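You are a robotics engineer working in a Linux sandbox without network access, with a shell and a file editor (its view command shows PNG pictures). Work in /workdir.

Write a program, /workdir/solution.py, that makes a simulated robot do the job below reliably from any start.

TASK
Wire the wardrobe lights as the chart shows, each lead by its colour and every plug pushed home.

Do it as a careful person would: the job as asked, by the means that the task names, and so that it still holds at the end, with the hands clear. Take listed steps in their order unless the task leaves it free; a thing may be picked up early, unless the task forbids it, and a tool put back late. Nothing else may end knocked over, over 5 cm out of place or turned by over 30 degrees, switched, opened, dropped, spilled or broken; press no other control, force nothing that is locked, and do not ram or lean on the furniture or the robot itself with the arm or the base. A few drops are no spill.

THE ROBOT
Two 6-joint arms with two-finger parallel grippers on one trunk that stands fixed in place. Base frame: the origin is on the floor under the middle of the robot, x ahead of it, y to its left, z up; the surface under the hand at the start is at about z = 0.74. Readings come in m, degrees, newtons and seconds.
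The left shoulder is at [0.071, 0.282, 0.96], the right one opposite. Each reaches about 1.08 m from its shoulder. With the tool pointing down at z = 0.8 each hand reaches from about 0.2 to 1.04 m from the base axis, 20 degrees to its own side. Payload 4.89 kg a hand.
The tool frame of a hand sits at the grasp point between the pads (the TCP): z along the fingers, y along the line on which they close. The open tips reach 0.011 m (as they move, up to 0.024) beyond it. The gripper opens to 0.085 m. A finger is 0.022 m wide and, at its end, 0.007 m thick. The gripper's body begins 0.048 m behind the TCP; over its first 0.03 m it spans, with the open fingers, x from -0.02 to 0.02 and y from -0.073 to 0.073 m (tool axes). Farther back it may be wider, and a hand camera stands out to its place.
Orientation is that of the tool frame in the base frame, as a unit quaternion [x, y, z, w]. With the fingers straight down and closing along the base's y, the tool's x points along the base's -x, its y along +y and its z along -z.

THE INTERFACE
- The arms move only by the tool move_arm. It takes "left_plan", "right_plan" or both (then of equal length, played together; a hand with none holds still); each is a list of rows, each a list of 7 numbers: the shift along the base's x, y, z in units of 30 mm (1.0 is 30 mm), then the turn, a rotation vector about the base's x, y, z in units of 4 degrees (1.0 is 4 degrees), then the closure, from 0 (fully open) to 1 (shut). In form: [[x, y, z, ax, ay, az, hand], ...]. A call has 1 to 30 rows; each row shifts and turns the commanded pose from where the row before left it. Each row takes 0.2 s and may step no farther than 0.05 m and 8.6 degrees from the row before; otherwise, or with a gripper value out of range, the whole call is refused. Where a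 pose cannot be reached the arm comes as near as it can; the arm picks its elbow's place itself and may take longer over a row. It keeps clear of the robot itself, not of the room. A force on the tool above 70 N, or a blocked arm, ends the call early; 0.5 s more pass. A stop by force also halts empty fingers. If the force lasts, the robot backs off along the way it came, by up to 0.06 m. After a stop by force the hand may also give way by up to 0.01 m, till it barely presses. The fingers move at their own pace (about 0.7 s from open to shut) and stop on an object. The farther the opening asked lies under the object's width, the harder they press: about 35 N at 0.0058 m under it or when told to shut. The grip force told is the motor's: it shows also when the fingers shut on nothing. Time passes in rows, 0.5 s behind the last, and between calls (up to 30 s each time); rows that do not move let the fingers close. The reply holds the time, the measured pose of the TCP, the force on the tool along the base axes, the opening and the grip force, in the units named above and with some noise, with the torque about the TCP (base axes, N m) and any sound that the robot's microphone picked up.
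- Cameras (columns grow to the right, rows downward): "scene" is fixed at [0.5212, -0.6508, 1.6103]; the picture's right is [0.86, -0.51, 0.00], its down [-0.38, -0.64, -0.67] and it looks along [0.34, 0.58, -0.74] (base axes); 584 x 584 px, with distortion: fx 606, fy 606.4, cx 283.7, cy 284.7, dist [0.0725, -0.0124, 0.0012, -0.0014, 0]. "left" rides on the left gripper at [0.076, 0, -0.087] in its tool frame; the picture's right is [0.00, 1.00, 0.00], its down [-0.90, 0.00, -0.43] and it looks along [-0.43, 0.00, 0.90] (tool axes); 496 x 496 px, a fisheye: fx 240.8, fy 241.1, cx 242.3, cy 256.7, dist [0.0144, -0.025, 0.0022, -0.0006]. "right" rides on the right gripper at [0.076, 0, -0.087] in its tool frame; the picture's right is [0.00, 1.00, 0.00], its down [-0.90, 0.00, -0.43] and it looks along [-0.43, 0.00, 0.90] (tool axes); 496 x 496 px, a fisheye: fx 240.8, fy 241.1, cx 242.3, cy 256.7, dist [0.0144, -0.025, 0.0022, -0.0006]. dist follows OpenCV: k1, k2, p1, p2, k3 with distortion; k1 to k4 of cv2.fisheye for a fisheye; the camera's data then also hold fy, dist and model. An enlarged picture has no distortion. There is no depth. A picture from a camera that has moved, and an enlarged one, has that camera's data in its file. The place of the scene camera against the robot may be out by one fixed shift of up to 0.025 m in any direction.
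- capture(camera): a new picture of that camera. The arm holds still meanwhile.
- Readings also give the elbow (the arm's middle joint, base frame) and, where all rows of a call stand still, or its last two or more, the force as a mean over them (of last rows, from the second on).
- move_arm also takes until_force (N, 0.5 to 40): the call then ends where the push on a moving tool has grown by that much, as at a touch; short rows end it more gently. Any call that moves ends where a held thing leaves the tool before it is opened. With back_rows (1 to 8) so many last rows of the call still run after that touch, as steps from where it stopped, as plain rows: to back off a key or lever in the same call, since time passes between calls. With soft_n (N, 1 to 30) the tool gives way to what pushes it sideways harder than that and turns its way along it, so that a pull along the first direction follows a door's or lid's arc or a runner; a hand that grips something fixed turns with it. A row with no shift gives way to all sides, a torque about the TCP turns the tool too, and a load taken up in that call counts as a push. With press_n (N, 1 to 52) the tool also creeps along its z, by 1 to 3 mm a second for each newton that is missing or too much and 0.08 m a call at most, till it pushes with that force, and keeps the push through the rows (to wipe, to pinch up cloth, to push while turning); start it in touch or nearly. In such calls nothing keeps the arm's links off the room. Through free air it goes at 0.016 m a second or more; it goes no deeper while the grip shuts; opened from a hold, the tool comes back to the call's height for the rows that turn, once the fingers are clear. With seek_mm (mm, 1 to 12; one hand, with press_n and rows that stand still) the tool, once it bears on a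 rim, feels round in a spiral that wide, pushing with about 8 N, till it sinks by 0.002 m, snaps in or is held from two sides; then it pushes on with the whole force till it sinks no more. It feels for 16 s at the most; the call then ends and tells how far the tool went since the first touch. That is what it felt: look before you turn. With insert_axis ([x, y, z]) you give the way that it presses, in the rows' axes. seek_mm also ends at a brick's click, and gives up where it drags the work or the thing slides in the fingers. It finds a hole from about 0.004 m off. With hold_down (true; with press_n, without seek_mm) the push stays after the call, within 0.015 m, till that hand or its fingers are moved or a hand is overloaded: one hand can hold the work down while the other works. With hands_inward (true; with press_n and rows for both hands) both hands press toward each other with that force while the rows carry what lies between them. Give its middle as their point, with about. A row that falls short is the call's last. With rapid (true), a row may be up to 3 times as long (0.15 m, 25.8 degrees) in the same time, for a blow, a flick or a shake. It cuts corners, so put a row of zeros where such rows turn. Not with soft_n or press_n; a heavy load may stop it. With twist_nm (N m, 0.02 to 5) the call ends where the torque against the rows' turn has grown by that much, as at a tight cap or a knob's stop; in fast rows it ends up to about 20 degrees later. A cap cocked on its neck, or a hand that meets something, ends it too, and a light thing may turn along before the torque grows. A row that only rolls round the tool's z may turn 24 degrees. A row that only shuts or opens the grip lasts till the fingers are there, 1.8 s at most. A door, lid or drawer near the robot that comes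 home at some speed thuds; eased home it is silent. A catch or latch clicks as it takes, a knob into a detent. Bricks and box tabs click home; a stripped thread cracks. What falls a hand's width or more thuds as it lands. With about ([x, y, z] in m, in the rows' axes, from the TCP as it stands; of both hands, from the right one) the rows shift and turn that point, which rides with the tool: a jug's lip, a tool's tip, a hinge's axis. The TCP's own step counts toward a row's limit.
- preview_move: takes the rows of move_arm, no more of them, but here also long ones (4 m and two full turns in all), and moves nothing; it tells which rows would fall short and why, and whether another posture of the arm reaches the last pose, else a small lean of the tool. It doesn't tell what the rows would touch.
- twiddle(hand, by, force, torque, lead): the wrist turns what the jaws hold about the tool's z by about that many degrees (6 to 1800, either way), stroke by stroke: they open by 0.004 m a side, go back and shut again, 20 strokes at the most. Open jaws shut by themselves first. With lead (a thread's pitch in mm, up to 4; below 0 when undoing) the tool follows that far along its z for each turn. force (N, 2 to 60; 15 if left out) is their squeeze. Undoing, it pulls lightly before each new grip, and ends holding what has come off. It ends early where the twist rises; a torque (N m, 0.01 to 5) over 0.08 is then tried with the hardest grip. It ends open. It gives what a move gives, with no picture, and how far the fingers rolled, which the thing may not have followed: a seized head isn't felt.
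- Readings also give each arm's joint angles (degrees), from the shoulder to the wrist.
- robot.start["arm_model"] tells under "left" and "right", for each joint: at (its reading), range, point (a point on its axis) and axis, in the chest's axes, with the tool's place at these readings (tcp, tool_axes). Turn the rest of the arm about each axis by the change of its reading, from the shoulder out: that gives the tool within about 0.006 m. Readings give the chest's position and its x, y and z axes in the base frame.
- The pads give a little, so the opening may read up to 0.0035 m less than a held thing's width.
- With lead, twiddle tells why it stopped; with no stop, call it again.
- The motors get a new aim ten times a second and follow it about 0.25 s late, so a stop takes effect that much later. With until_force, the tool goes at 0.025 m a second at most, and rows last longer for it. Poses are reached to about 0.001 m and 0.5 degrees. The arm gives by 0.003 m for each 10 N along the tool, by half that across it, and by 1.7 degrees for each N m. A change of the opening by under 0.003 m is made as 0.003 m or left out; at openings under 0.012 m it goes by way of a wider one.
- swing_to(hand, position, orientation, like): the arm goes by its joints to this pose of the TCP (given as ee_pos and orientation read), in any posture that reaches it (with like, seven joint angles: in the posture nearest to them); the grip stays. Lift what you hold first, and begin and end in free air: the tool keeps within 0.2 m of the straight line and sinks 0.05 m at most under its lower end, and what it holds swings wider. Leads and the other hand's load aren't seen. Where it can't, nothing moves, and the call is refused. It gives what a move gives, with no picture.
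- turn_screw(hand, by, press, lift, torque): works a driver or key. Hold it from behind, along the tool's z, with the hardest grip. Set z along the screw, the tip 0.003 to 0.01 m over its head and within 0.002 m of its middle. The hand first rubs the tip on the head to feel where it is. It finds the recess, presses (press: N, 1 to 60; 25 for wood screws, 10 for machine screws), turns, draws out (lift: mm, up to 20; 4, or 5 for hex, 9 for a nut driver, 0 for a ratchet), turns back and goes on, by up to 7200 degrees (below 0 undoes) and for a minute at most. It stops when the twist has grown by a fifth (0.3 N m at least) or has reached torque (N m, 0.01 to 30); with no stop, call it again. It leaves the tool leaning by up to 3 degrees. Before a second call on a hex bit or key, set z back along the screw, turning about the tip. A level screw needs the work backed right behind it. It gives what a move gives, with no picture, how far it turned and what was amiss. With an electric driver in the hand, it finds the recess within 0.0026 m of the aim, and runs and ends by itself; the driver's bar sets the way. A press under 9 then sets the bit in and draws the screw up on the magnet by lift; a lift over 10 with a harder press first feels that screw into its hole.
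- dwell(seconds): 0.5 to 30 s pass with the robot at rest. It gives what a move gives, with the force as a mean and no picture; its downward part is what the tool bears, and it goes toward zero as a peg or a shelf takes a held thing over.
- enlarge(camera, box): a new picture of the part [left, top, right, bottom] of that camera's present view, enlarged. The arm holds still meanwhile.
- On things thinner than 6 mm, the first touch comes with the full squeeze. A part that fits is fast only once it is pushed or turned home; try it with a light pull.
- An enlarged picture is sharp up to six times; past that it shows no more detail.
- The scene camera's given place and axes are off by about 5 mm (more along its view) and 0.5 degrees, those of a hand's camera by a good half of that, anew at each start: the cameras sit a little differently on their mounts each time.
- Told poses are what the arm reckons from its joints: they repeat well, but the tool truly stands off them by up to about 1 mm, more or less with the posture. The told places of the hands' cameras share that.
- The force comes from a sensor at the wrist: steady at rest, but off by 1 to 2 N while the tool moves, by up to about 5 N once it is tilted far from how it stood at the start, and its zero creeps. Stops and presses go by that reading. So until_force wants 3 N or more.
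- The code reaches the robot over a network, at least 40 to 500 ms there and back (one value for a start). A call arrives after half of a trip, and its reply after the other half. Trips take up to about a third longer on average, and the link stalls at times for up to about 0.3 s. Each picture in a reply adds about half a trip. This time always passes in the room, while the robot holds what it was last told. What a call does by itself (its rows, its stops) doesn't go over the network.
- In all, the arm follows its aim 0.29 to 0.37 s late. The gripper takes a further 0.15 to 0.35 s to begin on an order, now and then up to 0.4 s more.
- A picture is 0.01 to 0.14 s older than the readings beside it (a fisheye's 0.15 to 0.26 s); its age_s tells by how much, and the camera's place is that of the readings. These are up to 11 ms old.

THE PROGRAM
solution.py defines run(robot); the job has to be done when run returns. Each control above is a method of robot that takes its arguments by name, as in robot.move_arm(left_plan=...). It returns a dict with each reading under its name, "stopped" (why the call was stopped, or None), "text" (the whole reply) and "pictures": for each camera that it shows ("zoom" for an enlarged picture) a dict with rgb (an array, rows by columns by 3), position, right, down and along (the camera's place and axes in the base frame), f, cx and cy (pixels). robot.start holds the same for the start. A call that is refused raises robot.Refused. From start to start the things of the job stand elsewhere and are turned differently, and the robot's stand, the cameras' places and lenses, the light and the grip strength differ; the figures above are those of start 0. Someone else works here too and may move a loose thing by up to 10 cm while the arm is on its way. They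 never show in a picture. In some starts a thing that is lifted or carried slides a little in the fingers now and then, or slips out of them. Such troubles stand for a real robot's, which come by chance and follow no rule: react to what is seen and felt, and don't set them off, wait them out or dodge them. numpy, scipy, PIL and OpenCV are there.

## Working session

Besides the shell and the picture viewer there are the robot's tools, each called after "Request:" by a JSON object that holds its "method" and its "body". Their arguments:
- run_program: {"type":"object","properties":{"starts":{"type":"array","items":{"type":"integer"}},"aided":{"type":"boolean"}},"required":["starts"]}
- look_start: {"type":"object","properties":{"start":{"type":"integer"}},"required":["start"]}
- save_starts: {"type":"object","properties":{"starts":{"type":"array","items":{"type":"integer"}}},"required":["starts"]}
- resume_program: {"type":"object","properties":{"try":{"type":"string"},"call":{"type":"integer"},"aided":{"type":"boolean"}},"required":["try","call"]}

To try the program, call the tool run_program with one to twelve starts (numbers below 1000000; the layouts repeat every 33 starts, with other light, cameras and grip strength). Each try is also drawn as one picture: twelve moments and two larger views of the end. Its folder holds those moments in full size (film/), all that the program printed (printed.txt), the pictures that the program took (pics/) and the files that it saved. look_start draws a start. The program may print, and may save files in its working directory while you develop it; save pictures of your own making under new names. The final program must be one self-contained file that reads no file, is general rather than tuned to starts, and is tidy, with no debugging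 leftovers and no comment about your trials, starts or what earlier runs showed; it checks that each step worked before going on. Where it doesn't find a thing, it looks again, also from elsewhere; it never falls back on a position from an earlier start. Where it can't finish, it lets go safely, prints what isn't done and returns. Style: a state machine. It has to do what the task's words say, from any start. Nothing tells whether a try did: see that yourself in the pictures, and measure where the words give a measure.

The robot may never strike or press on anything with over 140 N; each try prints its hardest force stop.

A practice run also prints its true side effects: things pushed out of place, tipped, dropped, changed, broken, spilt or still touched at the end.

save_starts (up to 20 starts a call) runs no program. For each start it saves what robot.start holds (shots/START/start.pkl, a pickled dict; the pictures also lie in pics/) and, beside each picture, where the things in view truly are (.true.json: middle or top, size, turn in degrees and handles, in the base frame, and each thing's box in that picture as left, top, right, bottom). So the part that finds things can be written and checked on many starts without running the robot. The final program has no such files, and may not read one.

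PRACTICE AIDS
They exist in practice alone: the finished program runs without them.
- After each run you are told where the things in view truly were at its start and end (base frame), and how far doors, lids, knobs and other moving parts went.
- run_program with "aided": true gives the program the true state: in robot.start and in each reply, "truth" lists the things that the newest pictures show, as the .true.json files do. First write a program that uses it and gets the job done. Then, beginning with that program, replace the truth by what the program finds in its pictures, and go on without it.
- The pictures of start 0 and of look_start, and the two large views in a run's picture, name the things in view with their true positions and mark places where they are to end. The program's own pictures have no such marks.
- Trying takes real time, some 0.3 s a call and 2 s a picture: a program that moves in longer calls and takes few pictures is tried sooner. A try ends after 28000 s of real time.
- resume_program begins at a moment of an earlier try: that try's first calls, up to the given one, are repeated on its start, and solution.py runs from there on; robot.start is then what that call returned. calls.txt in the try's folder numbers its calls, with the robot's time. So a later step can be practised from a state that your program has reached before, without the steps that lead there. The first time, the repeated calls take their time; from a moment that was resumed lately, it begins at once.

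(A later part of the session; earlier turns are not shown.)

```bash
cd /workdir && cat src/e_job.py
```

```text
# ---------------------------------------------------------------- the job

GRASP_OPENING = 0.026
CARRY_HEIGHT = 0.08
STANDOFF = 0.012
GUARD_FORCE, RIM_FORCE, PUSH_FORCE = 8.0, 22.0, 45.0
ARM_STIFFNESS = 2800.0
TRIES_PER_ROUND, ROUNDS = 7, 3
CORD_LEANS = (8, 20, 30)

# Where a hand looks over its side of the table from: ahead and aside of the board, and its lean.
OUTLOOKS = ((-0.08, 0.30, 22), (0.06, 0.42, 15), (-0.12, 0.10, 8), (-0.10, 0.26, 10))

# How far each part of a plug's pose may lie from what is expected.
LYING = (0.004, 0.004, 0.0, 8.0, 0.0, 12.0)
HELD = (0.0, 0.002, 0.004, 0.0, 0.0, 0.0)
AT_SOCKET = (0.004, 0.001, 0.0, 1.0, 0.0, 5.0)


class State(Enum):
    SURVEY = auto()
    CALIBRATE = auto()
    READ_CHART = auto()
    CHOOSE = auto()
    SEARCH = auto()
    BRING_FORWARD = auto()
    INSPECT = auto()
    FETCH = auto()
    GRASP = auto()
    CARRY = auto()
    INSERT = auto()
    PUT_DOWN = auto()
    CONFIRM = auto()
    RESEAT = auto()
    REVIEW = auto()
    FINISH = auto()
    DONE = auto()


class Wiring:
    """The state machine: each state is a method that returns the next state."""

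    def __init__(self, robot):
        self.arms = {hand: Arm(robot, hand) for hand in HANDS}
        self.arm = self.arms["left"]
        self.board = self.chart = None
        self.order, self.hands = [], {}
        self.seated, self.reviewed = set(), set()
        self.allowed_gap = {}
        self.tries, self.brought = dict.fromkeys(COLOURS, 0), dict.fromkeys(COLOURS, 0)
        self.misses, self.pinched = 0, []
        self.socket = self.colour = None
        self.overview, self.spotted = None, []
        self.plug = self.sighting = None
        self.held_at = self.held_lean = None

    def run(self):
        state = State.SURVEY
        while state is not State.DONE:
            state = getattr(self, state.name.lower())()

    # ------------------------------------------------------------ helpers

    def use(self, hand):
        """Work with this hand, with the other one out of its way."""
        for arm in self.arms.values():
            if arm.hand != hand:
                self.park(arm)
        self.arm = self.arms[hand]

    @staticmethod
    def park(arm):
        place = np.array([0.45, 0.5 * arm.side, 1.05])
        if np.linalg.norm(arm.tcp - place) > 0.02:
            arm.travel(place, 0, 20)

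    def seated_boxes(self):
        return [((-0.045, SOCKET_Y[k] - 0.009, SOCKET_Z - 0.009), (0.0, SOCKET_Y[k] + 0.009, SOCKET_Z + 0.009))
                for k in self.seated]

    def sight(self, view, near):
        return Sighting(view, self.arm.table, self.colour, self.board, self.board.boxes + self.seated_boxes(), near)

    def is_free(self, tcp, yaw, lean, opening):
        """Whether the hand reaches this pose and touches neither the board, a seated plug nor the chart."""
        if not self.arm.reaches(tcp, yaw, lean):
            return False
        points = self.board.to_board(gripper_points(opening) @ attitude(yaw, lean).T + tcp)
        return box_distance(points, self.board.boxes + self.seated_boxes() + [CHART_ROOM]).min() > 0.002

    def pinch_pose(self, point, yaw, depth, leans, opening=GRASP_OPENING):
        """The TCP and lean at which the pads reach this depth below the point, or None."""
        for lean in leans:
            slope = np.radians(lean)
            along = FINGER_TIP - (depth - PAD_HALF * abs(np.sin(slope))) / np.cos(slope)
            tcp = point - along * attitude(yaw, lean)[:, 2]
            if self.is_free(tcp, yaw, lean, opening) and self.arm.reaches(tcp + CARRY_HEIGHT * UP, yaw, lean):
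                return tcp, lean
        return None

    def grasp_pose(self, plug):
        leans = [np.clip(lean + plug[4], -10, 35) for lean in (18, 24, 12, 30, 6)]
        return self.pinch_pose(place_plug(plug, (-0.003, 0, 0)), plug[3], 0.005, leans)

    def look_down_on(self, point, radius):
        """Bring the camera as nearly above the point as the arm and the chart allow, and look."""
        for back, lean in product(np.arange(0.0, 0.4, 0.02), (0, 12, 24)):
            yaw = np.clip(bearing(point - self.arm.shoulder), -30, 30)
            tcp = point + 0.21 * UP - back * heading(yaw) - attitude(yaw, lean) @ CAMERA_PLACE
            if np.degrees(np.arctan2(back, 0.21)) < lean + 22 and self.is_free(tcp, yaw, lean, GRASP_OPENING):
                self.arm.travel(tcp, yaw, lean)
                return self.sight(self.arm.look_at(point, radius), point)
        return None

    def sockets_of(self, colour):
        return [k for k, wanted in enumerate(self.chart) if wanted == colour]

    def home(self, socket):
        """The pose of a plug that is home in this socket."""
        return np.array([*(self.board.socket(socket) - BODY_FRONT * self.board.ahead), self.board.yaw, 0.0, 0.0])

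    def mate(self):
        """The socket that holds the other end of the lead at hand, or None."""
        return next((k for k in self.sockets_of(self.colour) if k in self.seated), None)

    def let_go(self):
        self.arm.set_opening(GRASP_OPENING)
        self.arm.go(raised(self.arm.tcp, TRAVEL_Z), step=0.02)

    # ------------------------------------------------------------ getting to know the scene

    def survey(self):
        """Find the board, and take the leads in the order in which they lie from the robot."""
        for ahead, aside in ((0.70, 0.27), (0.62, 0.22), (0.76, 0.33)):
            views = []
            for arm in self.arms.values():
                arm.travel(np.array([ahead, aside * arm.side, 1.02]), 0, 25)
                views.append(arm.look())
                points = Grid((0.6, -0.45), (1.1, 0.45), 0.005).points(TABLE_Z)
                arm.table = table_colour(views[-1].sample(points)[views[-1].sees(points)])
            score, board = find_board(views, [arm.table for arm in self.arms.values()])
            if score > 0.15:
                self.board = board
                self.order = sorted(COLOURS, key=lambda colour: self.nearest_plug(views, colour))
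                return State.CALIBRATE
        print("The board is not to be seen.")
        return State.FINISH

    def nearest_plug(self, views, colour):
        distances = [np.inf]
        for arm, view in zip(self.arms.values(), views):
            sighting = Sighting(view, arm.table, colour, self.board, self.board.boxes, self.board.origin)
            distances += [plug[0] for plug in sighting.plugs(*self.table_part(arm.side))]
        return min(distances)

    def table_part(self, side):
        """The corners of the table's half on this side."""
        corners = self.board.origin + np.array([[-0.30, -0.12 * side, 0.0], [0.35, 0.75 * side, 0.0]])
        return corners.min(0), corners.max(0)

    def calibrate(self):
        """Measure where each camera sits on its hand, then fit the board to its sockets."""
        for back in (0.0, 0.02, -0.02):
            views = []
            for arm in self.arms.values():
                self.use(arm.hand)
                arm.mount_error = np.zeros(3)
                for aside in (0.0, 0.06, -0.06):
                    arm.travel(self.board.to_base([-0.16 + back, aside, 0.11]), 0, 5)
                    error, share = find_mount_error(arm.look([142, 220, 342, 420]), arm.table)
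                    if share > 0.75:
                        arm.mount_error = error
                        break
                for aside in (0.05, 0.17):
                    arm.travel(self.board.to_base([-0.06 - back, aside * arm.side, 0.13]), 0, 25)
                    views.append(arm.look([117, 131, 367, 381]))
            board = refine_board(self.board, views)
            if board is not None and all(arm.mount_error.any() for arm in self.arms.values()):
                self.board = board
                return State.READ_CHART
        print("The sockets could not be located.")
        return State.FINISH

    def read_chart(self):
        for ahead, aside in ((0.0, 0.08), (-0.06, 0.0), (0.04, 0.12), (-0.12, 0.08)):
            self.arm.travel(self.board.to_base([ahead, aside, 0.27]), 0, 55)
            self.chart = read_chart(self.arm.look([122, 110, 362, 350]))
            if self.chart is not None:
                self.hands = {colour: "left" if SOCKET_Y[self.sockets_of(colour)].mean() > 0 else "right"
                              for colour in COLOURS}
                self.arm.go(self.arm.tcp - 0.08 * self.board.ahead, lean=20)
                return State.CHOOSE
        print("The chart could not be read.")
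        return State.FINISH

    # ------------------------------------------------------------ getting hold of a plug

    def choose(self):
        """Take the next empty socket: of a lead's two, first the one farther from its hand."""
        for colour in sorted(self.order, key=lambda colour: self.tries[colour] // TRIES_PER_ROUND):
            empty = [k for k in self.sockets_of(colour) if k not in self.seated]
            if empty and self.tries[colour] < TRIES_PER_ROUND * ROUNDS:
                self.use(self.hands[colour])
                self.socket, self.colour = min(empty, key=lambda k: self.arm.side * SOCKET_Y[k]), colour
                self.tries[colour] += 1
                self.misses += 1
                self.reviewed.clear()
                self.arm.set_opening(GRASP_OPENING)
                return State.SEARCH
        return State.REVIEW

    def search(self):
        """Look over the hand's side of the table for loose plugs of the lead, from elsewhere after a miss."""
        arm, self.plug = self.arm, None
        for ahead, aside, lean in np.roll(OUTLOOKS, 1 - self.misses, axis=0):
            arm.travel(self.board.to_base([ahead, aside * arm.side, 0.28]), 0, lean)
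            self.overview = self.sight(arm.look(), self.board.to_base([ahead, aside * arm.side, 0.0]))
            self.spotted = self.overview.plugs(*self.table_part(arm.side))[:2 if self.mate() is None else 1]
            if self.spotted:
                break
        else:
            if self.mate() is None:
                self.hands[self.colour] = next(hand for hand in HANDS if hand != arm.hand)
                return State.CHOOSE
            arm.travel(self.board.to_base([-0.12, SOCKET_Y[self.mate()], 0.28]), 0, 8)
            self.overview = self.sight(arm.look(), self.board.socket(self.mate()))
            return State.FETCH
        self.spotted.sort(key=lambda plug: (self.misses > 5 and self.grasp_pose(plug) is None, arm.side * plug[1]))
        farthest = max(self.board.to_board(plug[:3])[0] for plug in self.spotted)
        if farthest > 0.06 and self.mate() is None and self.brought[self.colour] < 3:
            return State.BRING_FORWARD
        return State.INSPECT

    def bring_forward(self):
        """Draw a lead that lies beside or behind the board to the front, by the middle of its cord."""
        self.brought[self.colour] += 1
        grip = self.pinch_cord(self.spotted[-1], CORD_LENGTH / 2)
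        if grip is None:
            self.misses += 1
        else:
            self.drag(self.board.to_base([-0.20, 0.40 * self.arm.side, 0.0]), 90 * self.arm.side - grip[1])
        return State.SEARCH

    def inspect(self):
        """Look at a spotted plug from close by, and decide whether the hand can take it."""
        stuck = self.misses % 3 == 0
        for spot in self.spotted:
            self.sighting = self.look_down_on(spot[:3], 0.09)
            plugs = self.sighting.plugs(spot[:3] - 0.12, spot[:3] + 0.12) if self.sighting else []
            if plugs:
                nearest = min(plugs, key=lambda plug: np.linalg.norm(plug[:3] - spot[:3]))
                plug, share = fit_plug([self.sighting], nearest, LYING, resting=True)
                if share > 0.4:
                    self.plug = plug
                    return State.FETCH if stuck or self.grasp_pose(plug) is None else State.GRASP
        self.plug = self.spotted[0]
        return State.FETCH if stuck or self.grasp_pose(self.plug) is None else State.CHOOSE

    def fetch(self):
        """Draw a plug that can't be seen or taken into the open by its cord."""
        grip = self.pinch_cord(self.plug, 0.03)
        if grip is not None:
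            way, towards = grip
            loose = self.arm.tcp + way * heading(towards) if self.plug is None else self.plug[:3]
            place = self.drag_target(loose, way)
            self.drag(place, np.clip(bearing(loose - place), -70, 70) - towards)
        return State.CHOOSE

    def drag_target(self, loose, way):
        """Where to take the cord so that the plug, this far along it, trails into the open."""
        board, side, mate = self.board, self.arm.side, self.mate()
        places = board.to_base([(ahead, aside * side, 0.0) for ahead in np.arange(-0.20, -0.08, 0.02)
                                for aside in np.arange(-0.14, 0.48, 0.02)])
        pull = (places - loose) * [1, 1, 0]
        lengths = np.linalg.norm(pull, axis=1) + 1e-6
        moved = np.maximum(lengths - way + PLUG_TAIL, 0)
        ends = board.to_board(loose + pull * (moved / lengths)[:, None]) * [1, 1, 0] + SOCKET_Z * UP
        room = np.minimum(box_distance(ends, board.boxes + self.seated_boxes()), 0.08)
        cost = 0.15 * np.linalg.norm(ends - [-0.07, 0.34 * side, 0.0], axis=1) - room - 0.5 * np.minimum(moved, 0.06)
        if mate is not None:
            stretch = np.linalg.norm((places - place_plug(self.home(mate), (PLUG_TAIL, 0, 0)))[:, :2], axis=1)
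            cost += 10 * np.maximum(stretch - 0.85 * (CORD_LENGTH - way), 0)
        return places[cost.argmin()]

    def cord_from(self, plug):
        """The cord as it shows from each known end: points, ways to them from this plug, yaws towards it."""
        others = [spot for spot in self.spotted if plug is None or np.linalg.norm(spot[:3] - plug[:3]) > 0.02]
        others += [] if self.mate() is None else [self.home(self.mate())]
        parts = [] if plug is None else [self.overview.follow_cord(plug)]
        for points, ways, yaws in map(self.overview.follow_cord, others):
            parts.append((points, CORD_LENGTH - ways, yaws + 180))
        return [np.concatenate(column) for column in zip(*parts)]

    def pinch_cord(self, plug, wanted):
        """Pinch the cord at a free place, as nearly as can be at the wanted way from the plug.

        Gives the way there and the cord's yaw towards the plug, or None if the fingers hold nothing.
        """
        arm, depth = self.arm, CORD_RADIUS - 0.0005
        points, ways, yaws = self.cord_from(plug)
        if not len(points):
            return None
        cost = np.abs(ways - wanted) + 2 * self.overview.clutter(points, yaws) + (ways < 0.02)
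        for tried in self.pinched:
            cost += 0.08 * (np.linalg.norm(points - tried, axis=1) < 0.025)
        for k in np.argsort(cost):
            yaw = min(wrap(yaws[k]), wrap(yaws[k] + 180), key=abs)
            pose = self.pinch_pose(points[k], yaw, depth, CORD_LEANS, GRASP_OPENING + 0.008)
            if pose is not None:
                break
        else:
            return None
        self.pinched.append(points[k])
        if not arm.travel(pose[0] + 0.035 * UP, yaw, pose[1]):
            return None
        spot = self.sight(arm.look_at(points[k], 0.05), points[k]).cord_near(points[k], yaw)
        pose = spot and self.pinch_pose(*spot, depth, CORD_LEANS)
        if pose is None:
            return None
        arm.go(pose[0] + 0.03 * UP, yaw=spot[1], lean=pose[1])
        if self.lower(pose[0]):
            arm.set_opening(0.0)
            if 0.0008 < arm.opening < 2 * CORD_RADIUS + 0.001:
                return ways[k], yaws[k] + spot[1] - yaw
        self.let_go()
        return None

    def drag(self, place, swing):
        """Lift the pinched cord, take it to a place while turning it by the swing, and lay it down."""
        arm = self.arm
        low, high = arm.tcp[2], arm.tcp[2] + 0.04
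        if arm.go(raised(arm.tcp, high), until_force=GUARD_FORCE):
            arm.go(*self.way_round(raised(place, high), True), yaw=np.clip(arm.yaw + wrap(swing), -120, 120),
                   until_force=GUARD_FORCE)
        arm.go(arm.tcp + (low + 0.004 - arm.tcp[2]) * UP, until_force=GUARD_FORCE)
        self.let_go()

    def grasp(self):
        """Look again from just above the plug, then take it."""
        arm = self.arm
        tcp, lean = self.grasp_pose(self.plug)
        if not arm.travel(tcp + 0.04 * UP, self.plug[3], lean):
            return State.CHOOSE
        close = self.sight(arm.look_at(self.plug[:3], 0.04), self.plug[:3])
        plug, agreement = settle_plug(self.sighting, close, self.plug)
        if agreement < 0.5:
            return State.CHOOSE
        if self.grasp_pose(plug) is None:
            return State.FETCH
        if self.take(plug):
            return State.CARRY
        self.let_go()
        return State.CHOOSE

    def take(self, plug):
        """Lower the fingers round the plug and shut them; True if they hold it."""
        arm = self.arm
        tcp, lean = self.grasp_pose(plug)
        arm.go(tcp + 0.02 * UP, yaw=plug[3], lean=lean)
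        if not self.lower(tcp):
            return False
        arm.set_opening(0.0)
        self.held_at = (plug[:3] - arm.tcp) @ arm.axes * [1, 0, 1]
        self.held_lean = arm.lean - plug[4]
        return self.holds_plug()

    def lower(self, tcp):
        """Lower the hand gently; True if it got there, or so nearly that it may rest on a cord."""
        self.arm.go(tcp, step=0.004, until_force=GUARD_FORCE)
        if self.arm.stopped:
            self.arm.nudge(0.001 * UP)
        return np.linalg.norm(self.arm.tcp - tcp) < 0.005

    def holds_plug(self):
        return 2 * PLUG_HALF - 0.0035 < self.arm.opening < 2 * PLUG_HALF + 0.0015

    # ------------------------------------------------------------ plugging in

    def way_round(self, target, trailing):
        """The corners of a level way to a target in front of the board, round the board's end."""
        ahead, aside, height = self.board.to_board(self.arm.tcp)
        corners = []
        if ahead > -0.04 and trailing and 0.2 < abs(aside) < 0.31:
            aside = np.copysign(0.31, aside)
            corners.append((ahead, aside, height))
        if ahead > -0.07:
            corners.append((-0.09, aside, height))
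        return [*map(self.board.to_base, corners), target]

    def tcp_for_tip(self, tip):
        """Where the TCP is when the held plug lies level with its tip at this point."""
        return tip - PLUG_TIP * self.board.ahead - attitude(self.board.yaw, self.held_lean) @ self.held_at

    def carry(self):
        """Bring the plug before its socket, giving up where the cord holds it back."""
        arm = self.arm
        before = self.tcp_for_tip(self.board.socket(self.socket) - STANDOFF * self.board.ahead)
        height = arm.tcp[2] + CARRY_HEIGHT
        above = raised(before - 0.015 * self.board.ahead, height)
        arrived = (arm.go(raised(arm.tcp, height), until_force=GUARD_FORCE)
                   and arm.go(*self.way_round(above, self.mate() is None), yaw=self.board.yaw,
                              lean=self.held_lean, until_force=GUARD_FORCE)
                   and arm.go(before, until_force=GUARD_FORCE))
        return State.INSERT if arrived and self.holds_plug() else State.PUT_DOWN

    def insert(self):
        """Aim the plug by eye and push it home; where it meets the rim, aim anew and try again."""
        arm, board = self.arm, self.board
        socket = board.socket(self.socket)
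        centre = arm.tcp + arm.axes @ self.held_at
        sighting = self.sight(arm.look_at(centre, 0.036), centre)
        mouth = find_socket(sighting.view, board, socket, 0.004)
        mouth = socket if mouth is None else mouth
        plug, share = fit_plug([sighting], np.array([*centre, board.yaw, 0.0, 0.0]), HELD)
        if share < 0.3 or np.linalg.norm(plug[:3] - centre) > 0.007:
            return State.PUT_DOWN
        ray = (plug[:3] - sighting.view.eye) / np.linalg.norm(plug[:3] - sighting.view.eye)
        self.held_at = (plug[:3] - 0.5 * ((plug[:3] - centre) @ ray) * ray - arm.tcp) @ arm.axes
        for attempt, (aside, up) in enumerate(((0, 0), (0, 0), (0, 1), (0, -1), (1, 0), (-1, 0))):
            aim = mouth + 0.0025 * (aside * board.left + up * UP)
            arm.go(self.tcp_for_tip(aim - 0.004 * board.ahead), yaw=board.yaw, lean=self.held_lean, step=0.004)
            snapped, entered, touch = self.push(RIM_FORCE)
            if snapped or entered:
                self.allowed_gap[self.socket] = 0.0015 if snapped else -np.inf
                self.let_go()
                return State.CONFIRM
            if attempt == 0 and touch is not None:
                # The picture gave only the plug's line of sight; the touch tells where on it the plug is.
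                short = self.tcp_for_tip(aim) @ board.ahead - touch
                self.held_at = self.held_at + np.clip(short, -0.005, 0.005) / (ray @ board.ahead) * ray @ arm.axes
            arm.go(arm.tcp + ((self.tcp_for_tip(aim) - arm.tcp) @ board.ahead - 0.006) * board.ahead, step=0.004)
            if not self.holds_plug():
                break
        return State.PUT_DOWN

    def push(self, limit):
        """Push ahead in small steps, harder than the limit only on a plug that sinks in, then ease off.

        Gives whether the plug snapped home, whether it sank in at all, and where it first touched.
        """
        arm, ahead = self.arm, self.board.ahead
        unloaded, touch = arm.force, None
        for _ in range(25):
            moved = arm.nudge(0.002 * ahead)
            snapped, load, depth = "snap" in arm.heard, (unloaded - arm.force) @ ahead, arm.tcp @ ahead
            touch = depth if touch is None and load > 2.5 else touch
            sunk = 0.0 if touch is None else depth - touch
            if snapped or not moved or load > (PUSH_FORCE if sunk > 0.0015 else limit):
                break
        if snapped:
            arm.nudge(0.004 * ahead)
        arm.nudge(-max((unloaded - arm.force) @ ahead, 0.0) / ARM_STIFFNESS * ahead)
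        return snapped, sunk > 0.006, touch

    def put_down(self):
        """Lay the plug on the table with its cord drawn out, to take it afresh."""
        arm, board, mate = self.arm, self.board, self.mate()
        if self.holds_plug():
            ahead, aside, height = board.to_board(arm.tcp)
            if ahead < 0 and abs(aside) < 0.3:
                free = arm.go(board.to_base([min(ahead, -0.10), aside, height + 0.02]), until_force=GUARD_FORCE)
                if free and mate is not None:
                    arm.go(board.to_base([-0.10, SOCKET_Y[mate] + 0.26 * arm.side, height + 0.02]),
                           yaw=45 * arm.side, until_force=GUARD_FORCE)
            drop = (arm.tcp + arm.axes @ self.held_at - board.origin)[2] - PLUG_HALF - 0.002
            arm.go(arm.tcp - drop * UP, until_force=GUARD_FORCE)
        self.let_go()
        return State.CHOOSE

    # ------------------------------------------------------------ checking

    def confirm(self):
        """Look whether the plug at this socket is home."""
        self.seated.discard(self.socket)
        board, home = self.board, self.home(self.socket)
        for back in (0.02, 0.07):
            sighting = self.look_down_on(home[:3] - back * board.ahead, back + 0.04)
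            self.plug, share = fit_plug([sighting], home, AT_SOCKET)
            gap = (home - self.plug)[:3] @ board.ahead
            if share > 0.5 and gap > self.allowed_gap[self.socket]:
                return State.RESEAT
            if share > 0.5:
                self.seated.add(self.socket)
                self.allowed_gap[self.socket] = max(gap + 0.0008, 0.0015)
                self.misses, self.pinched = 0, []
                break
        return State.CHOOSE

    def reseat(self):
        """Push a plug that stands out of its socket home by its shoulders, holding it by the sleeve."""
        arm = self.arm
        self.tries[self.colour] += 1
        pose = self.pinch_pose(place_plug(self.plug, (BODY_REAR - PAD_HALF - 0.002, 0, 0)), self.plug[3], 0.009, (0,))
        if pose is None or self.tries[self.colour] > TRIES_PER_ROUND * ROUNDS:
            return State.CHOOSE
        if arm.travel(pose[0] + 0.03 * UP, self.plug[3], pose[1]) and self.lower(pose[0]):
            arm.set_opening(0.0)
            self.push(PUSH_FORCE - 10)
            self.allowed_gap[self.socket] = 0.0025
        self.let_go()
        return State.CONFIRM

    def review(self):
        """Look again at each plug that later work may have pulled at."""
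        due = sorted(self.seated - self.reviewed, key=lambda k: self.hands[self.chart[k]] != self.arm.hand)
        if not due:
            return State.FINISH
        self.socket, self.colour = due[0], self.chart[due[0]]
        self.reviewed.add(self.socket)
        self.use(self.hands[self.colour])
        return State.CONFIRM

    def finish(self):
        for arm in self.arms.values():
            self.park(arm)
        empty = [k + 1 for k in range(len(SOCKET_Y)) if k not in self.seated]
        print(f"Not done: no plug is home in sockets {empty}, counted from the left." if empty
              else "All eight plugs are home.")
        return State.DONE


def run(robot):
    Wiring(robot).run()
```

```bash
cd /workdir && cat my/devlog.py my/build.sh my/f.sh my/lg.sh my/ed.py my/sv.py; ls runs | tail -30
```

```text
# ---- development log (not part of the program)
import pickle as _pk
np.set_printoptions(precision=1,suppress=True,linewidth=200)
_L=open('log.txt','w');_S={'state':'','n':0,'job':None,'clock':0,'truth':None,'calls':0}
def _log(*a): print(*a,file=_L,flush=True)
def _plugs(tr,colour=None):
    if not tr: return []
    th=tr['things'] if isinstance(tr,dict) else tr
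    return [t for t in th if 'plug' in t['name'] and (colour is None or t['name'].startswith(colour))]
class _Rob:
    def __init__(s,r): s.r=r;s.start=r.start;s.Refused=r.Refused
    def __getattr__(s,n):
        f=getattr(s.r,n)
        def g(**k):
            rep=f(**k);_S['calls']+=1;_S['clock']=rep.get('clock',_S['clock'])
            if n in('capture','enlarge'): _S['truth']=rep.get('truth')
            if rep.get('stopped'): _log('    STOP',rep['stopped'][:90],s.r and rep.get(_S['job'].arm.hand+'_wrist_force'))
            h=[l for l in rep['text'].splitlines() if l.startswith('heard') and 'snap' not in l or 'short' in l or 'reach' in l]
            if h: _log('    TEXT',h)
            return rep
        return g
_look=Arm.look
def _logged(self,box=None):
    v=_look(self,box);_S['pose']=(self.tcp,self.axes);_S['n']+=1;j=_S['job']
    d=dict(v.__dict__);d['rgb']=v.rgb.astype(np.uint8);d['hand']=self.hand;d['mount_error']=self.mount_error;d['table']=self.table
    d['truth']=_S['truth'];d['board']=j.board and (j.board.origin,j.board.yaw);d['colour']=j.colour;d['socket']=j.socket;d['seated']=set(j.seated)
    d['held']=(j.held_at,j.held_lean)
    _pk.dump(d,open(f"v{_S['n']:03d}_{_S['state']}.pkl",'wb'));v.n=_S['n'];_log('    view',v.n)
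    if _S['state']=='insert' and _S['truth']:
        c=self.tcp+self.axes@j.held_at;T=_plugs(_S['truth'],j.colour)
        if T:
            t=min(T,key=lambda t:np.linalg.norm(t['centre']-c));_log('    INHAND true-est',(t['centre']-c)*1000,t['yaw']+90,t['tilt'])
    return v
Arm.look=_logged
def _wrapstate(name):
    f=getattr(Wiring,name)
    def g(self):
        _S['state']=name;_S['job']=self
        if name!='choose': _log(f"{name} {self.colour} s{self.socket} try{self.tries[self.colour] if self.socket is not None else ''} t={_S['clock']:.0f} call={_S['calls']}")
        r=f(self)
        if name=='calibrate': _log('    board',self.board.origin*1000,round(self.board.yaw,2),[a.mount_error*1000 for a in self.arms.values()],self.order)
        if name=='search': _log('    spotted',[np.r_[self.board.to_board(p[:3])[:2]*1000,p[3]] for p in self.spotted])
        if name in('grasp','carry'): _log('    w',self.arm.opening,'at',self.board.to_board(self.arm.tcp)*1000,round(self.arm.yaw),round(self.arm.lean),self.arm.force)
        return r
    setattr(Wiring,name,g)
for _s in State:
    if _s is not State.DONE: _wrapstate(_s.name.lower())
_fit=fit_plug
_settle=settle_plug
def settle_plug(*a):
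    _S['quiet']=1;p,sh=_settle(*a);_S['quiet']=0;_say(2,p,sh);return p,sh
_pc=Wiring.pinch_cord
def _pc2(self,*a):
    r=_pc(self,*a);_log('    pinch',r and np.array([r[0]*1000,r[1]]),self.arm.opening,self.board.to_board(self.arm.tcp)*1000);return r
Wiring.pinch_cord=_pc2
def fit_plug(ss,pose,spread,resting=False):
    p,sh=_fit(ss,pose,spread,resting)
    if not _S.get('quiet'): _say(1,p,sh)
    return p,sh
def _say(n,p,sh):
    j=_S['job'];T=_plugs(_S['truth'],j.colour);e=''
    if T:
        t=min(T,key=lambda t:np.linalg.norm(t['centre']-p[:3]));e=f"err {(p[:3]-t['centre'])*1000} {wrap(p[3]-t['yaw']-90):.0f} tilt {t['tilt']}"
    _log('    fit',n,j.board.to_board(p[:3])*1000,p[3:],round(sh,2),e)
_fs=find_socket
def find_socket(view,board,expected,reach):
    m=_fs(view,board,expected,reach)
    if _S['state']=='insert': _log('    mouth',None if m is None else (m-expected)*1000)
    return m
_push=Wiring.push;_nudge=Arm.nudge
def _n2(self,shift):
    r=_nudge(self,shift);j=_S['job']
    if _S.get('trace') is not None:
        tip=j.board.to_board(self.tcp+self.axes@j.held_at)[0]+PLUG_TIP
        _S['trace'].append(f"{tip*1000:.1f}:{(_S['f0']-self.force)[0]:.0f}"+('!' if self.heard else ''))
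    return r
Arm.nudge=_n2
def _p2(self,*a):
    T=_plugs(_S['truth'],self.colour) if _S['state']=='insert' else []
    if T:
        c=_S['pose'][0]+_S['pose'][1]@self.held_at;t=min(T,key=lambda t:np.linalg.norm(t['centre']-c));_log('    AFTER true-est',(t['centre']-c)*1000)
    _S['trace']=[];_S['f0']=self.arm.force;r=_push(self,*a);_log('    push',r[0] or r[1],' '.join(_S['trace']),self.arm.force-_S['f0']);_S['trace']=None;return r
Wiring.push=_p2
_run=run
def run(robot): _run(_Rob(robot))

import time as _t
_run2=run
def run(robot):
    t=_t.time();_run2(robot);_log('real',round(_t.time()-t),'clock',_S['clock'])
#!/bin/bash
cd /workdir
if [ "$1" = final ]; then cat src/[a-e]_*.py > solution.py; else cat src/[a-e]_*.py my/devlog.py > solution.py; fi
python3 -c "import ast;ast.parse(open('/workdir/solution.py').read())" && (python3 -m pyflakes solution.py 2>/dev/null; wc -l solution.py)
f () { python3 /workdir/my/f.py "$@"; }
#!/bin/bash
# lg.sh run pattern : log from the first line matching the pattern
awk -v p="$2" 'f||$0~p{f=1;print}' /workdir/runs/$1/log.txt | awk '/^    view/{printf " v%s",$2;next}{printf "\n%s",$0}' | sed 's/stopped in row//; s/the force on the tool changed by as much as was asked.*; the[a-z ]*/F/; s/  */ /g' | cut -c1-${4:-170} | head -${3:-70}
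def sub(f,a,b):
    f='/workdir/src/'+{'a':'a_base.py','b':'b_board.py','c':'c_plugs.py','d':'d_arm.py','e':'e_job.py','l':'../my/devlog.py'}[f]
    s=open(f).read();assert s.count(a)==1,(f,a,s.count(a));open(f,'w').write(s.replace(a,b))
def between(f,a,b,new):
    f='/workdir/src/'+{'a':'a_base.py','b':'b_board.py','c':'c_plugs.py','d':'d_arm.py','e':'e_job.py','l':'../my/devlog.py'}[f]
    s=open(f).read();assert s.count(a)==1,(f,a,s.count(a));i=s.index(a);j=s.index(b,i+1) if b else len(s);open(f,'w').write(s[:i]+new+s[j:])
# sv.py cols scale run:n,n,n ... -> montage of logged views
exec(open('/workdir/my/dev.py').read())
ims=[];sc=float(sys.argv[2])
for a in sys.argv[3:]:
    r,ns=a.split(':')
    for n in ns.split(','):
        f=glob.glob(f'/workdir/runs/{r}/v{int(n):03d}_*')[0];v=lv(f)
        im=cv2.resize(bgr(255*(v.rgb/255)**0.8),None,fx=sc,fy=sc,interpolation=cv2.INTER_AREA)
        cv2.putText(im,r[4:]+' '+f.split('/')[-1][1:-4],(3,14),0,0.45,(0,255,255),1);ims.append(im)
sheet(ims,int(sys.argv[1]),'/workdir/my/v2.png')
007_start16
007_start20
007_start24
007_start6
007_start8
008_start0
009_start16
009_start20
009_start24
009_start3
009_start6
009_start8
010_start16
010_start2
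010_start20
010_start24
010_start3
010_start8
011_start1
011_start10
011_start12
011_start13
011_start14
011_start2
011_start20
011_start22
011_start23
011_start28
011_start29
011_start32
```

```bash
cd /workdir && d=$(ls -d runs/011_*32*); echo $d; grep -v "^ *$" $d/printed.txt | cut -c1-220 | sed -n 1,260p | grep -n "yellow\|blue\|state\|>>" | tail -90
```

```text
runs/011_start32
```

```bash
cd /workdir && my/lg.sh 011_start32 "search yellow" 130 190; cat runs/011_start32/printed.txt
```

```text
search yellow s4 try1 t=162 call=86 v20
 spotted [array([ 149.5, -313.3, -10. ]), array([ 120.2, -453.4, -10. ])]
bring_forward yellow s4 try1 t=165 call=88 v21
 pinch [ 228. -130.] 0.0028 [ -18.4 -328.5 26. ]
search yellow s4 try1 t=194 call=99 v22
 spotted [array([ -58.5, -318.3, 10. ]), array([ 16.1, -437.9, -10. ])]
inspect yellow s4 try1 t=198 call=101 v23
 fit 1 [ -58.6 -319.5 6.5] [8.1 0. 0.5] 0.89 err [ 0.2 -0.1 0.2] 0 tilt 90
grasp yellow s4 try1 t=200 call=103 v24
 fit 2 [ -59. -320. 6.5] [ 8.3 0. -0. ] 1.0 err [-0.2 -0.6 0.2] 0 tilt 90
 w 0.0132 at [ -69. -321.4 28.1] 8 18 [ 0.4 -0.7 1.7]
carry yellow s4 try1 t=210 call=109
 w 0.0137 at [-46. -21.8 51. ] 0 18 [0.2 0.4 0.5]
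insert yellow s4 try1 t=232 call=112 v25
 INHAND true-est [ 0.6 -0.5 0.9] -1.0 90
 mouth [-0. -0.4 -0.2]
 fit 1 [-35.8 -22. 30.2] [-0.3 0. 0. ] 0.6 err [-0.6 0.3 -0.2] 1 tilt 90
 AFTER true-est [ 0.4 -0.3 0.3]
 push True -1.7:0 -0.3:-0 1.1:4 1.5:7 3.0:10 3.5:14 4.2:17 5.0:21 8.3:17! 8.9:26 9.2:-2 [ 1.8 2.4 -1.2]
confirm yellow s4 try1 t=253 call=127 v26
 fit 1 [-14.2 -22.4 30. ] [-0.5 0. -4.5] 0.89 err [ 0. -0.2 -0.3] -0 tilt 91
search yellow s7 try2 t=255 call=129 v27
 spotted [array([ -45. , -202.2, -60. ])]
inspect yellow s7 try2 t=258 call=131 v28
 fit 1 [ -45.8 -202.4 6.7] [-63.6 0. -2.3] 0.94 err [ 0.6 -0.1 0.3] -1 tilt 90
grasp yellow s7 try2 t=261 call=133 v29
 fit 2 [ -45.5 -201.5 6.5] [-63.3 0. 0. ] 0.97 err [0.9 0.8 0.2] -0 tilt 90
 STOP 6 (right hand): F[0.1, -0.6, 2.7]
 w 0.026 at [ -49.6 -192.5 110. ] -63 18 [ 0.9 -0.2 -0.1]
search yellow s7 try3 t=275 call=140 v30
 spotted [array([ -45.1, -200.2, -60. ])]
inspect yellow s7 try3 t=278 call=142 v31
 fit 1 [ -45.2 -203. 6.6] [-61.3 0. -1.3] 0.87 err [0.2 0.3 0.3] -0 tilt 90
grasp yellow s7 try3 t=281 call=144 v32
 fit 2 [ -44.6 -202.4 6.5] [-61. 0. 0.] 0.99 err [0.8 0.9 0.2] 0 tilt 90
 STOP 5 (right hand): F[0.5, -0.6, 1.3]
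 w 0.026 at [ -49.7 -193.6 110.4] -61 18 [ 0.6 -0.5 -0.1]
search yellow s7 try4 t=294 call=151 v33
 spotted [array([ -47. , -202.2, -60. ])]
inspect yellow s7 try4 t=297 call=153 v34
 fit 1 [ -45.1 -203.9 6.6] [-61.1 0. -1.9] 0.89 err [0.3 0.4 0.3] -1 tilt 90
fetch yellow s7 try4 t=300 call=155 v35
 pinch [ 44. -46.1] 0.0053 [ -84. -147.6 26. ]
search yellow s7 try5 t=331 call=166 v36
 spotted [array([-100.7, -278.5, -10. ])]
inspect yellow s7 try5 t=334 call=168 v37
 fit 1 [-101. -278.3 6.6] [-11.8 0. -1.8] 0.89 err [0.1 0.3 0.3] -1 tilt 90
grasp yellow s7 try5 t=336 call=170 v38
 fit 2 [-101.2 -278.3 6.5] [-11.1 0. -0. ] 0.79 err [-0.2 0.2 0.2] -0 tilt 90
 STOP 7 (right hand): F[0.5, 0.1, 1.6]
 w 0.0263 at [-110.7 -276.7 109.8] -11 18 [0.7 0.5 0. ]
search yellow s7 try6 t=348 call=177 v39
 spotted [array([-100.7, -276.5, -10. ])]
inspect yellow s7 try6 t=350 call=179 v40
 fit 1 [ -99.3 -277.3 6.7] [-9.3 0. -2.6] 0.82 err [-0.3 0.3 0.4] -0 tilt 90
grasp yellow s7 try6 t=353 call=181 v41
 fit 2 [ -99.6 -277.1 10.4] [ -9. -20.7 -0.1] 0.95 err [-0.6 0.5 4.1] -0 tilt 90
 STOP 8 (right hand): F[0.5, 0.2, 1.1]
 w 0.0263 at [-100.1 -277.4 110.4] -9 -3 [ 0.9 -0.1 -0.5]
search yellow s7 try7 t=366 call=188 v42
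 spotted [array([ -98.7, -274.5, -10. ])]
inspect yellow s7 try7 t=368 call=190 v43
 fit 1 [ -99.1 -275.4 6.7] [-9.8 0. -2.1] 0.94 err [-0.1 0.1 -0.7] -1 tilt 91
fetch yellow s7 try7 t=371 call=192 v44
 pinch [20. -4.8] 0.0031 [-162.7 -268.8 26.1]
search blue s5 try1 t=392 call=203 v45
 spotted [array([ -69. , -206.3, -10. ]), array([-102.7, -280.5, 20. ])]
inspect blue s5 try1 t=395 call=205 v46
 fit 1 [ -66.7 -207.8 6.6] [-9.1 0. -1. ] 0.99 err [ 0.7 -0.4 0.3] -0 tilt 90
grasp blue s5 try1 t=397 call=207 v47
 fit 2 [ -66.7 -207.6 6.5] [-9.2 0. 0.3] 1.0 err [ 0.6 -0.2 0.2] -0 tilt 90
 w 0.0129 at [ -76.1 -206.6 27.9] -9 18 [0.7 0.7 0.8]
carry blue s5 try1 t=408 call=213
 w 0.0129 at [-45.8 -68.7 51.3] 0 18 [1. 0.1 0.3]
insert blue s5 try1 t=422 call=216 v48
 INHAND true-est [0.4 0.4 0.4] 0.0 90
 mouth [-0. -0.4 -0.2]
 fit 1 [-36.4 -68.6 29.8] [-0.3 0. 0. ] 1.0 err [-0.4 -0.4 -0.5] -0 tilt 90
 AFTER true-est [0.4 0.4 0.5]
 push True -2.0:-1 0.1:-0 1.3:2 2.4:5 2.6:9 4.2:12 4.6:15 5.3:19 8.5:16! 9.7:26 9.8:-3 [ 2.7 2.1 -0.4]
confirm blue s5 try1 t=443 call=231 v49
 fit 1 [-14.4 -69.3 30. ] [-0.3 0. -0.6] 1.0 err [-0.4 -0.1 -0.3] -0 tilt 90
search blue s6 try2 t=445 call=233 v50
 spotted [array([ -68.7, -274.3, -20. ])]
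inspect blue s6 try2 t=448 call=235 v51
 fit 1 [ -69. -274.3 6.5] [-24. 0. 0.] 0.98 err [-0. 0.1 -0.8] -0 tilt 87
grasp blue s6 try2 t=450 call=237 v52
 fit 2 [ -69. -274.3 6.5] [-24. 0. 0.] 1.0 err [ 0. 0.1 -0.8] 0 tilt 87
 w 0.0129 at [ -77.8 -269.5 27.2] -24 18 [1.1 0.3 0.7]
carry blue s6 try2 t=461 call=243
 w 0.0129 at [ -46. -152.4 51.1] 0 18 [0.7 0.5 0.6]
insert blue s6 try2 t=475 call=246 v53
 INHAND true-est [0.4 0.1 0.9] 0.0 87
 mouth [-0. -0.2 0.3]
 fit 1 [ -36. -151.8 31. ] [-0.3 0. 0. ] 0.61 err [-0.4 0.4 -0.3] -0 tilt 87
 AFTER true-est [ 0.3 -0.4 0.4]
 push True -2.3:-0 0.7:0 1.7:2 2.5:7 4.9:6 5.6:11 6.5:13 8.9:13! 9.9:20 9.9:-3 [3.1 0.4 1. ]
confirm blue s6 try2 t=494 call=260 v54
 fit 1 [ -14.2 -152.1 30. ] [-0.1 0. 1.7] 0.97 err [ 0.4 0. -1.3] -0 tilt 88
search red s1 try1 t=500 call=263 v55
 spotted [array([160.6, 294.8, 0. ]), array([143.9, 438.7, 10. ])]
bring_forward red s1 try1 t=503 call=265 v56
 pinch [200. 100.] 0.0028 [-20.7 345.1 25.8]
search red s1 try1 t=532 call=276 v57
 spotted [array([-31.5, 321.9, 0. ]), array([-26. , 429.9, -20. ])]
inspect red s1 try1 t=536 call=278 v58
 fit 1 [-30.5 321.9 6.5] [-3.7 0. -0. ] 0.94 err [0.4 0.2 0.2] 0 tilt 90
grasp red s1 try1 t=538 call=280 v59
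 fit 2 [-31. 322. 6.5] [-3.9 0. -0. ] 1.0 err [-0.1 0.3 0.2] 0 tilt 90
 w 0.0129 at [-41.1 322.4 27.5] -4 18 [ 0.1 -0.3 -0.9]
carry red s1 try1 t=549 call=286
 w 0.0132 at [-46.6 133.3 50.7] 0 18 [ 0. 0.2 -0.4]
insert red s1 try1 t=568 call=289 v60
 INHAND true-est [-0.6 -0.5 0.6] 0.0 91
 mouth [0. 0.2 0.2]
 fit 1 [-36.3 133.3 30.5] [-0.3 0. 0. ] 0.83 err [0.6 0.6 0.2] -0 tilt 91
 AFTER true-est [-0.8 -0.6 -0. ]
 push True -1.7:0 0.6:1 2.3:3 3.4:4 4.5:6 6.5:8 8.4:8! 9.3:17 9.3:-3 [ 2.7 -1.2 -2.2]
confirm red s1 try1 t=585 call=302 v61
 fit 1 [-14.9 132.4 30. ] [-0.2 0. -2.9] 0.91 err [ 0.1 -0.5 -0.3] -0 tilt 90
search red s0 try2 t=588 call=304 v62
 spotted [array([-33.9, 405.8, 40. ])]
inspect red s0 try2 t=590 call=306 v63
 fit 1 [-33.6 406.1 6.5] [43. 0. -0.] 0.92 err [0.6 0.4 0.2] -0 tilt 90
grasp red s0 try2 t=593 call=308 v64
 fit 2 [-33.6 406.9 6.7] [43.2 0. 2.4] 1.0 err [0.6 1.1 0.4] 0 tilt 90
 w 0.0132 at [-40.4 399.8 27.6] 43 18 [0.4 0. 0.1]
carry red s0 try2 t=604 call=314
 w 0.0129 at [-46.4 202.8 50.5] 0 18 [ 0.1 -0.2 0.2]
Not done: no plug is home in sockets [8], counted from the left.
```

```bash
cd /workdir && my/lg.sh 011_start32 "search yellow s7 try8" 60 230; python3 my/sv.py 4 0.6 011_start32:26,28,29,37,38,41,43,45
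```

```text
search yellow s7 try8 t=648 call=334 v67
 spotted [array([-137.2, -158.7, -150. ])]
inspect yellow s7 try8 t=650 call=336 v68
 fit 1 [-137.9 -160.7 6.8] [-153.2 0. 4.3] 0.86 err [ 0.6 0. -0.5] 1 tilt 90
fetch yellow s7 try8 t=653 call=338 v69
 pinch [144. -48.2] 0.0025 [-151.6 -130. 25.9]
search yellow s7 try9 t=682 call=349 v70 v71
 spotted [array([-159.8, -34.8, -100. ])]
inspect yellow s7 try9 t=690 call=353 v72
 fit 1 [-160.7 -36.3 6.6] [-103.5 0. -1.2] 0.9 err [ 0.5 -0.4 -3.7] 35 tilt 80
grasp yellow s7 try9 t=692 call=355 v73
 fit 2 [-159.6 -35.4 9.5] [-101.5 -13.2 -8. ] 0.87 err [ 1.6 0.5 -0.8] 38 tilt 80
 w 0.0132 at [-158.9 -31. 30.5] -101 5 [0.3 0.2 2.2]
carry yellow s7 try9 t=706 call=361
 w 0.0132 at [ -45.4 -216.9 49.8] -1 18 [-0.3 0.4 0.9]
insert yellow s7 try9 t=724 call=364 v74
 INHAND true-est [ 1.9 -0.2 -2.1] 78.0 102
 mouth [-0. -0.7 0.2]
 fit 1 [ -36.2 -216.7 30.9] [-0.3 0. 0. ] 0.41 err [-1.9 0.5 2.6] -78 tilt 102
 AFTER true-est [ 1.8 -0.5 -2.5]
 push True -2.5:-0 -0.5:1 0.5:4 1.6:6 2.0:9 2.0:16 3.1:19 3.9:23 4.4:27 4.6:34 4.7:38 5.7:40 7.2:41 9.7:41 11.5:41 13.1:41 15.4:41 16.0:44 16.0:50 16.0:-4 [ 3.9 2.1 -4.9]
confirm yellow s7 try9 t=758 call=388 v75
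 fit 1 [ -17.9 -216.6 30. ] [0.2 0. 5.8] 0.98 err [-0.6 0.5 2.7] -87 tilt 98
reseat yellow s7 try9 t=760 call=390
 push False -16.4:5 -16.3:9 -16.3:15 -16.2:22 -16.3:26 -16.1:31 -16.1:38 -16.3:1 [-0.7 0.3 -0.5]
confirm yellow s7 try10 t=783 call=404 v76
 fit 1 [ -18.2 -218.3 30. ] [ 2.9 0. -1.8] 0.89 err [ 0.1 -0.2 2.7] -88 tilt 97
reseat yellow s7 try10 t=784 call=406
 push False -16.6:5 -16.6:10 -16.3:16 -16.2:21 -16.0:27 -16.0:32 -15.9:38 -16.2:0 [-0.2 0.3 0.1]
confirm yellow s7 try11 t=807 call=420 v77
 fit 1 [ -18. -219.2 30. ] [ 4.5 0. -1.6] 0.97 err [-0.7 -0.1 1.7] -113 tilt 96
reseat yellow s7 try11 t=809 call=422
 push False -16.4:6 -16.4:10 -16.1:14 -16.1:21 -16.0:27 -15.8:32 -15.7:38 -16.0:1 [-0.7 0.9 0.5]
confirm yellow s7 try12 t=832 call=436 v78
 fit 1 [ -18. -219. 30.] [ 3.1 0. -3.1] 0.92 err [-0.7 0.2 2.7] -135 tilt 97
reseat yellow s7 try12 t=834 call=438
 push False -16.4:6 -16.4:9 -16.3:14 -16.0:21 -15.9:26 -15.8:32 -15.9:36 -16.1:1 [-1.4 0.6 -0.5]
confirm yellow s7 try13 t=857 call=452 v79
 fit 1 [ -18.3 -216.6 30. ] [-1.6 0. 0.6] 0.9 err [-0. 0.6 2.7] -133 tilt 97
reseat yellow s7 try13 t=858 call=454
 push False -16.9:7 -16.8:10 -16.5:13 -16.3:22 -16.0:27 -15.9:31 -15.9:36 -16.2:2 [-2.1 0.1 -0.5]
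confirm yellow s7 try14 t=882 call=468 v80
 fit 1 [ -18.1 -215.9 30. ] [-1.2 0. 5.8] 0.98 err [-0.8 0.3 2.7] -70 tilt 98
reseat yellow s7 try14 t=884 call=470
 push False -16.7:4 -16.7:9 -16.6:13 -16.3:19 -16.3:26 -16.2:31 -16.1:34 -16.0:43 -16.3:-0 [ 0.2 1.8 -0.9]
confirm yellow s7 try15 t=908 call=485 v81
 fit 1 [ -18.4 -217.8 30. ] [ 0.9 0. -0.2] 0.99 err [-0.1 0.4 2.7] -56 tilt 97
reseat yellow s7 try15 t=910 call=487
 push False -16.8:7 -16.7:10 -16.2:15 -16.2:21 -16.0:27 -16.0:31 -16.0:37 -16.7:1 [-0.8 -0.8 -0.5]
confirm yellow s7 try16 t=932 call=501 v82
 fit 1 [ -18.3 -218.8 30. ] [ 2.6 0. -7.6] 0.94 err [-0. -0.6 2.7] -152 tilt 97
reseat yellow s7 try16 t=934 call=503
 push False -17.2:5 -16.7:11 -16.6:15 -16.4:19 -16.1:25 -16.0:32 -16.0:37 -16.0:41 -15.7:50 -16.5:-1 [ 1.4 1.2 -0.3]
confirm yellow s7 try17 t=960 call=519 v83
 fit 1 [ -18.1 -218.2 30. ] [ 0.8 0. -2.6] 0.91 err [-0.8 0. 2.7] -150 tilt 97
reseat yellow s7 try17 t=962 call=521
 push False -16.5:7 -16.4:11 -16.2:18 -16.0:22 -15.8:28 -15.8:34 -15.8:40 -16.4:0 [-0.3 0.7 0.2]
confirm yellow s7 try18 t=985 call=535 v84
 fit 1 [ -18.3 -216.2 30. ] [-2.2 0. 7. ] 0.89 err [-1. -0. 2.7] -153 tilt 97
```

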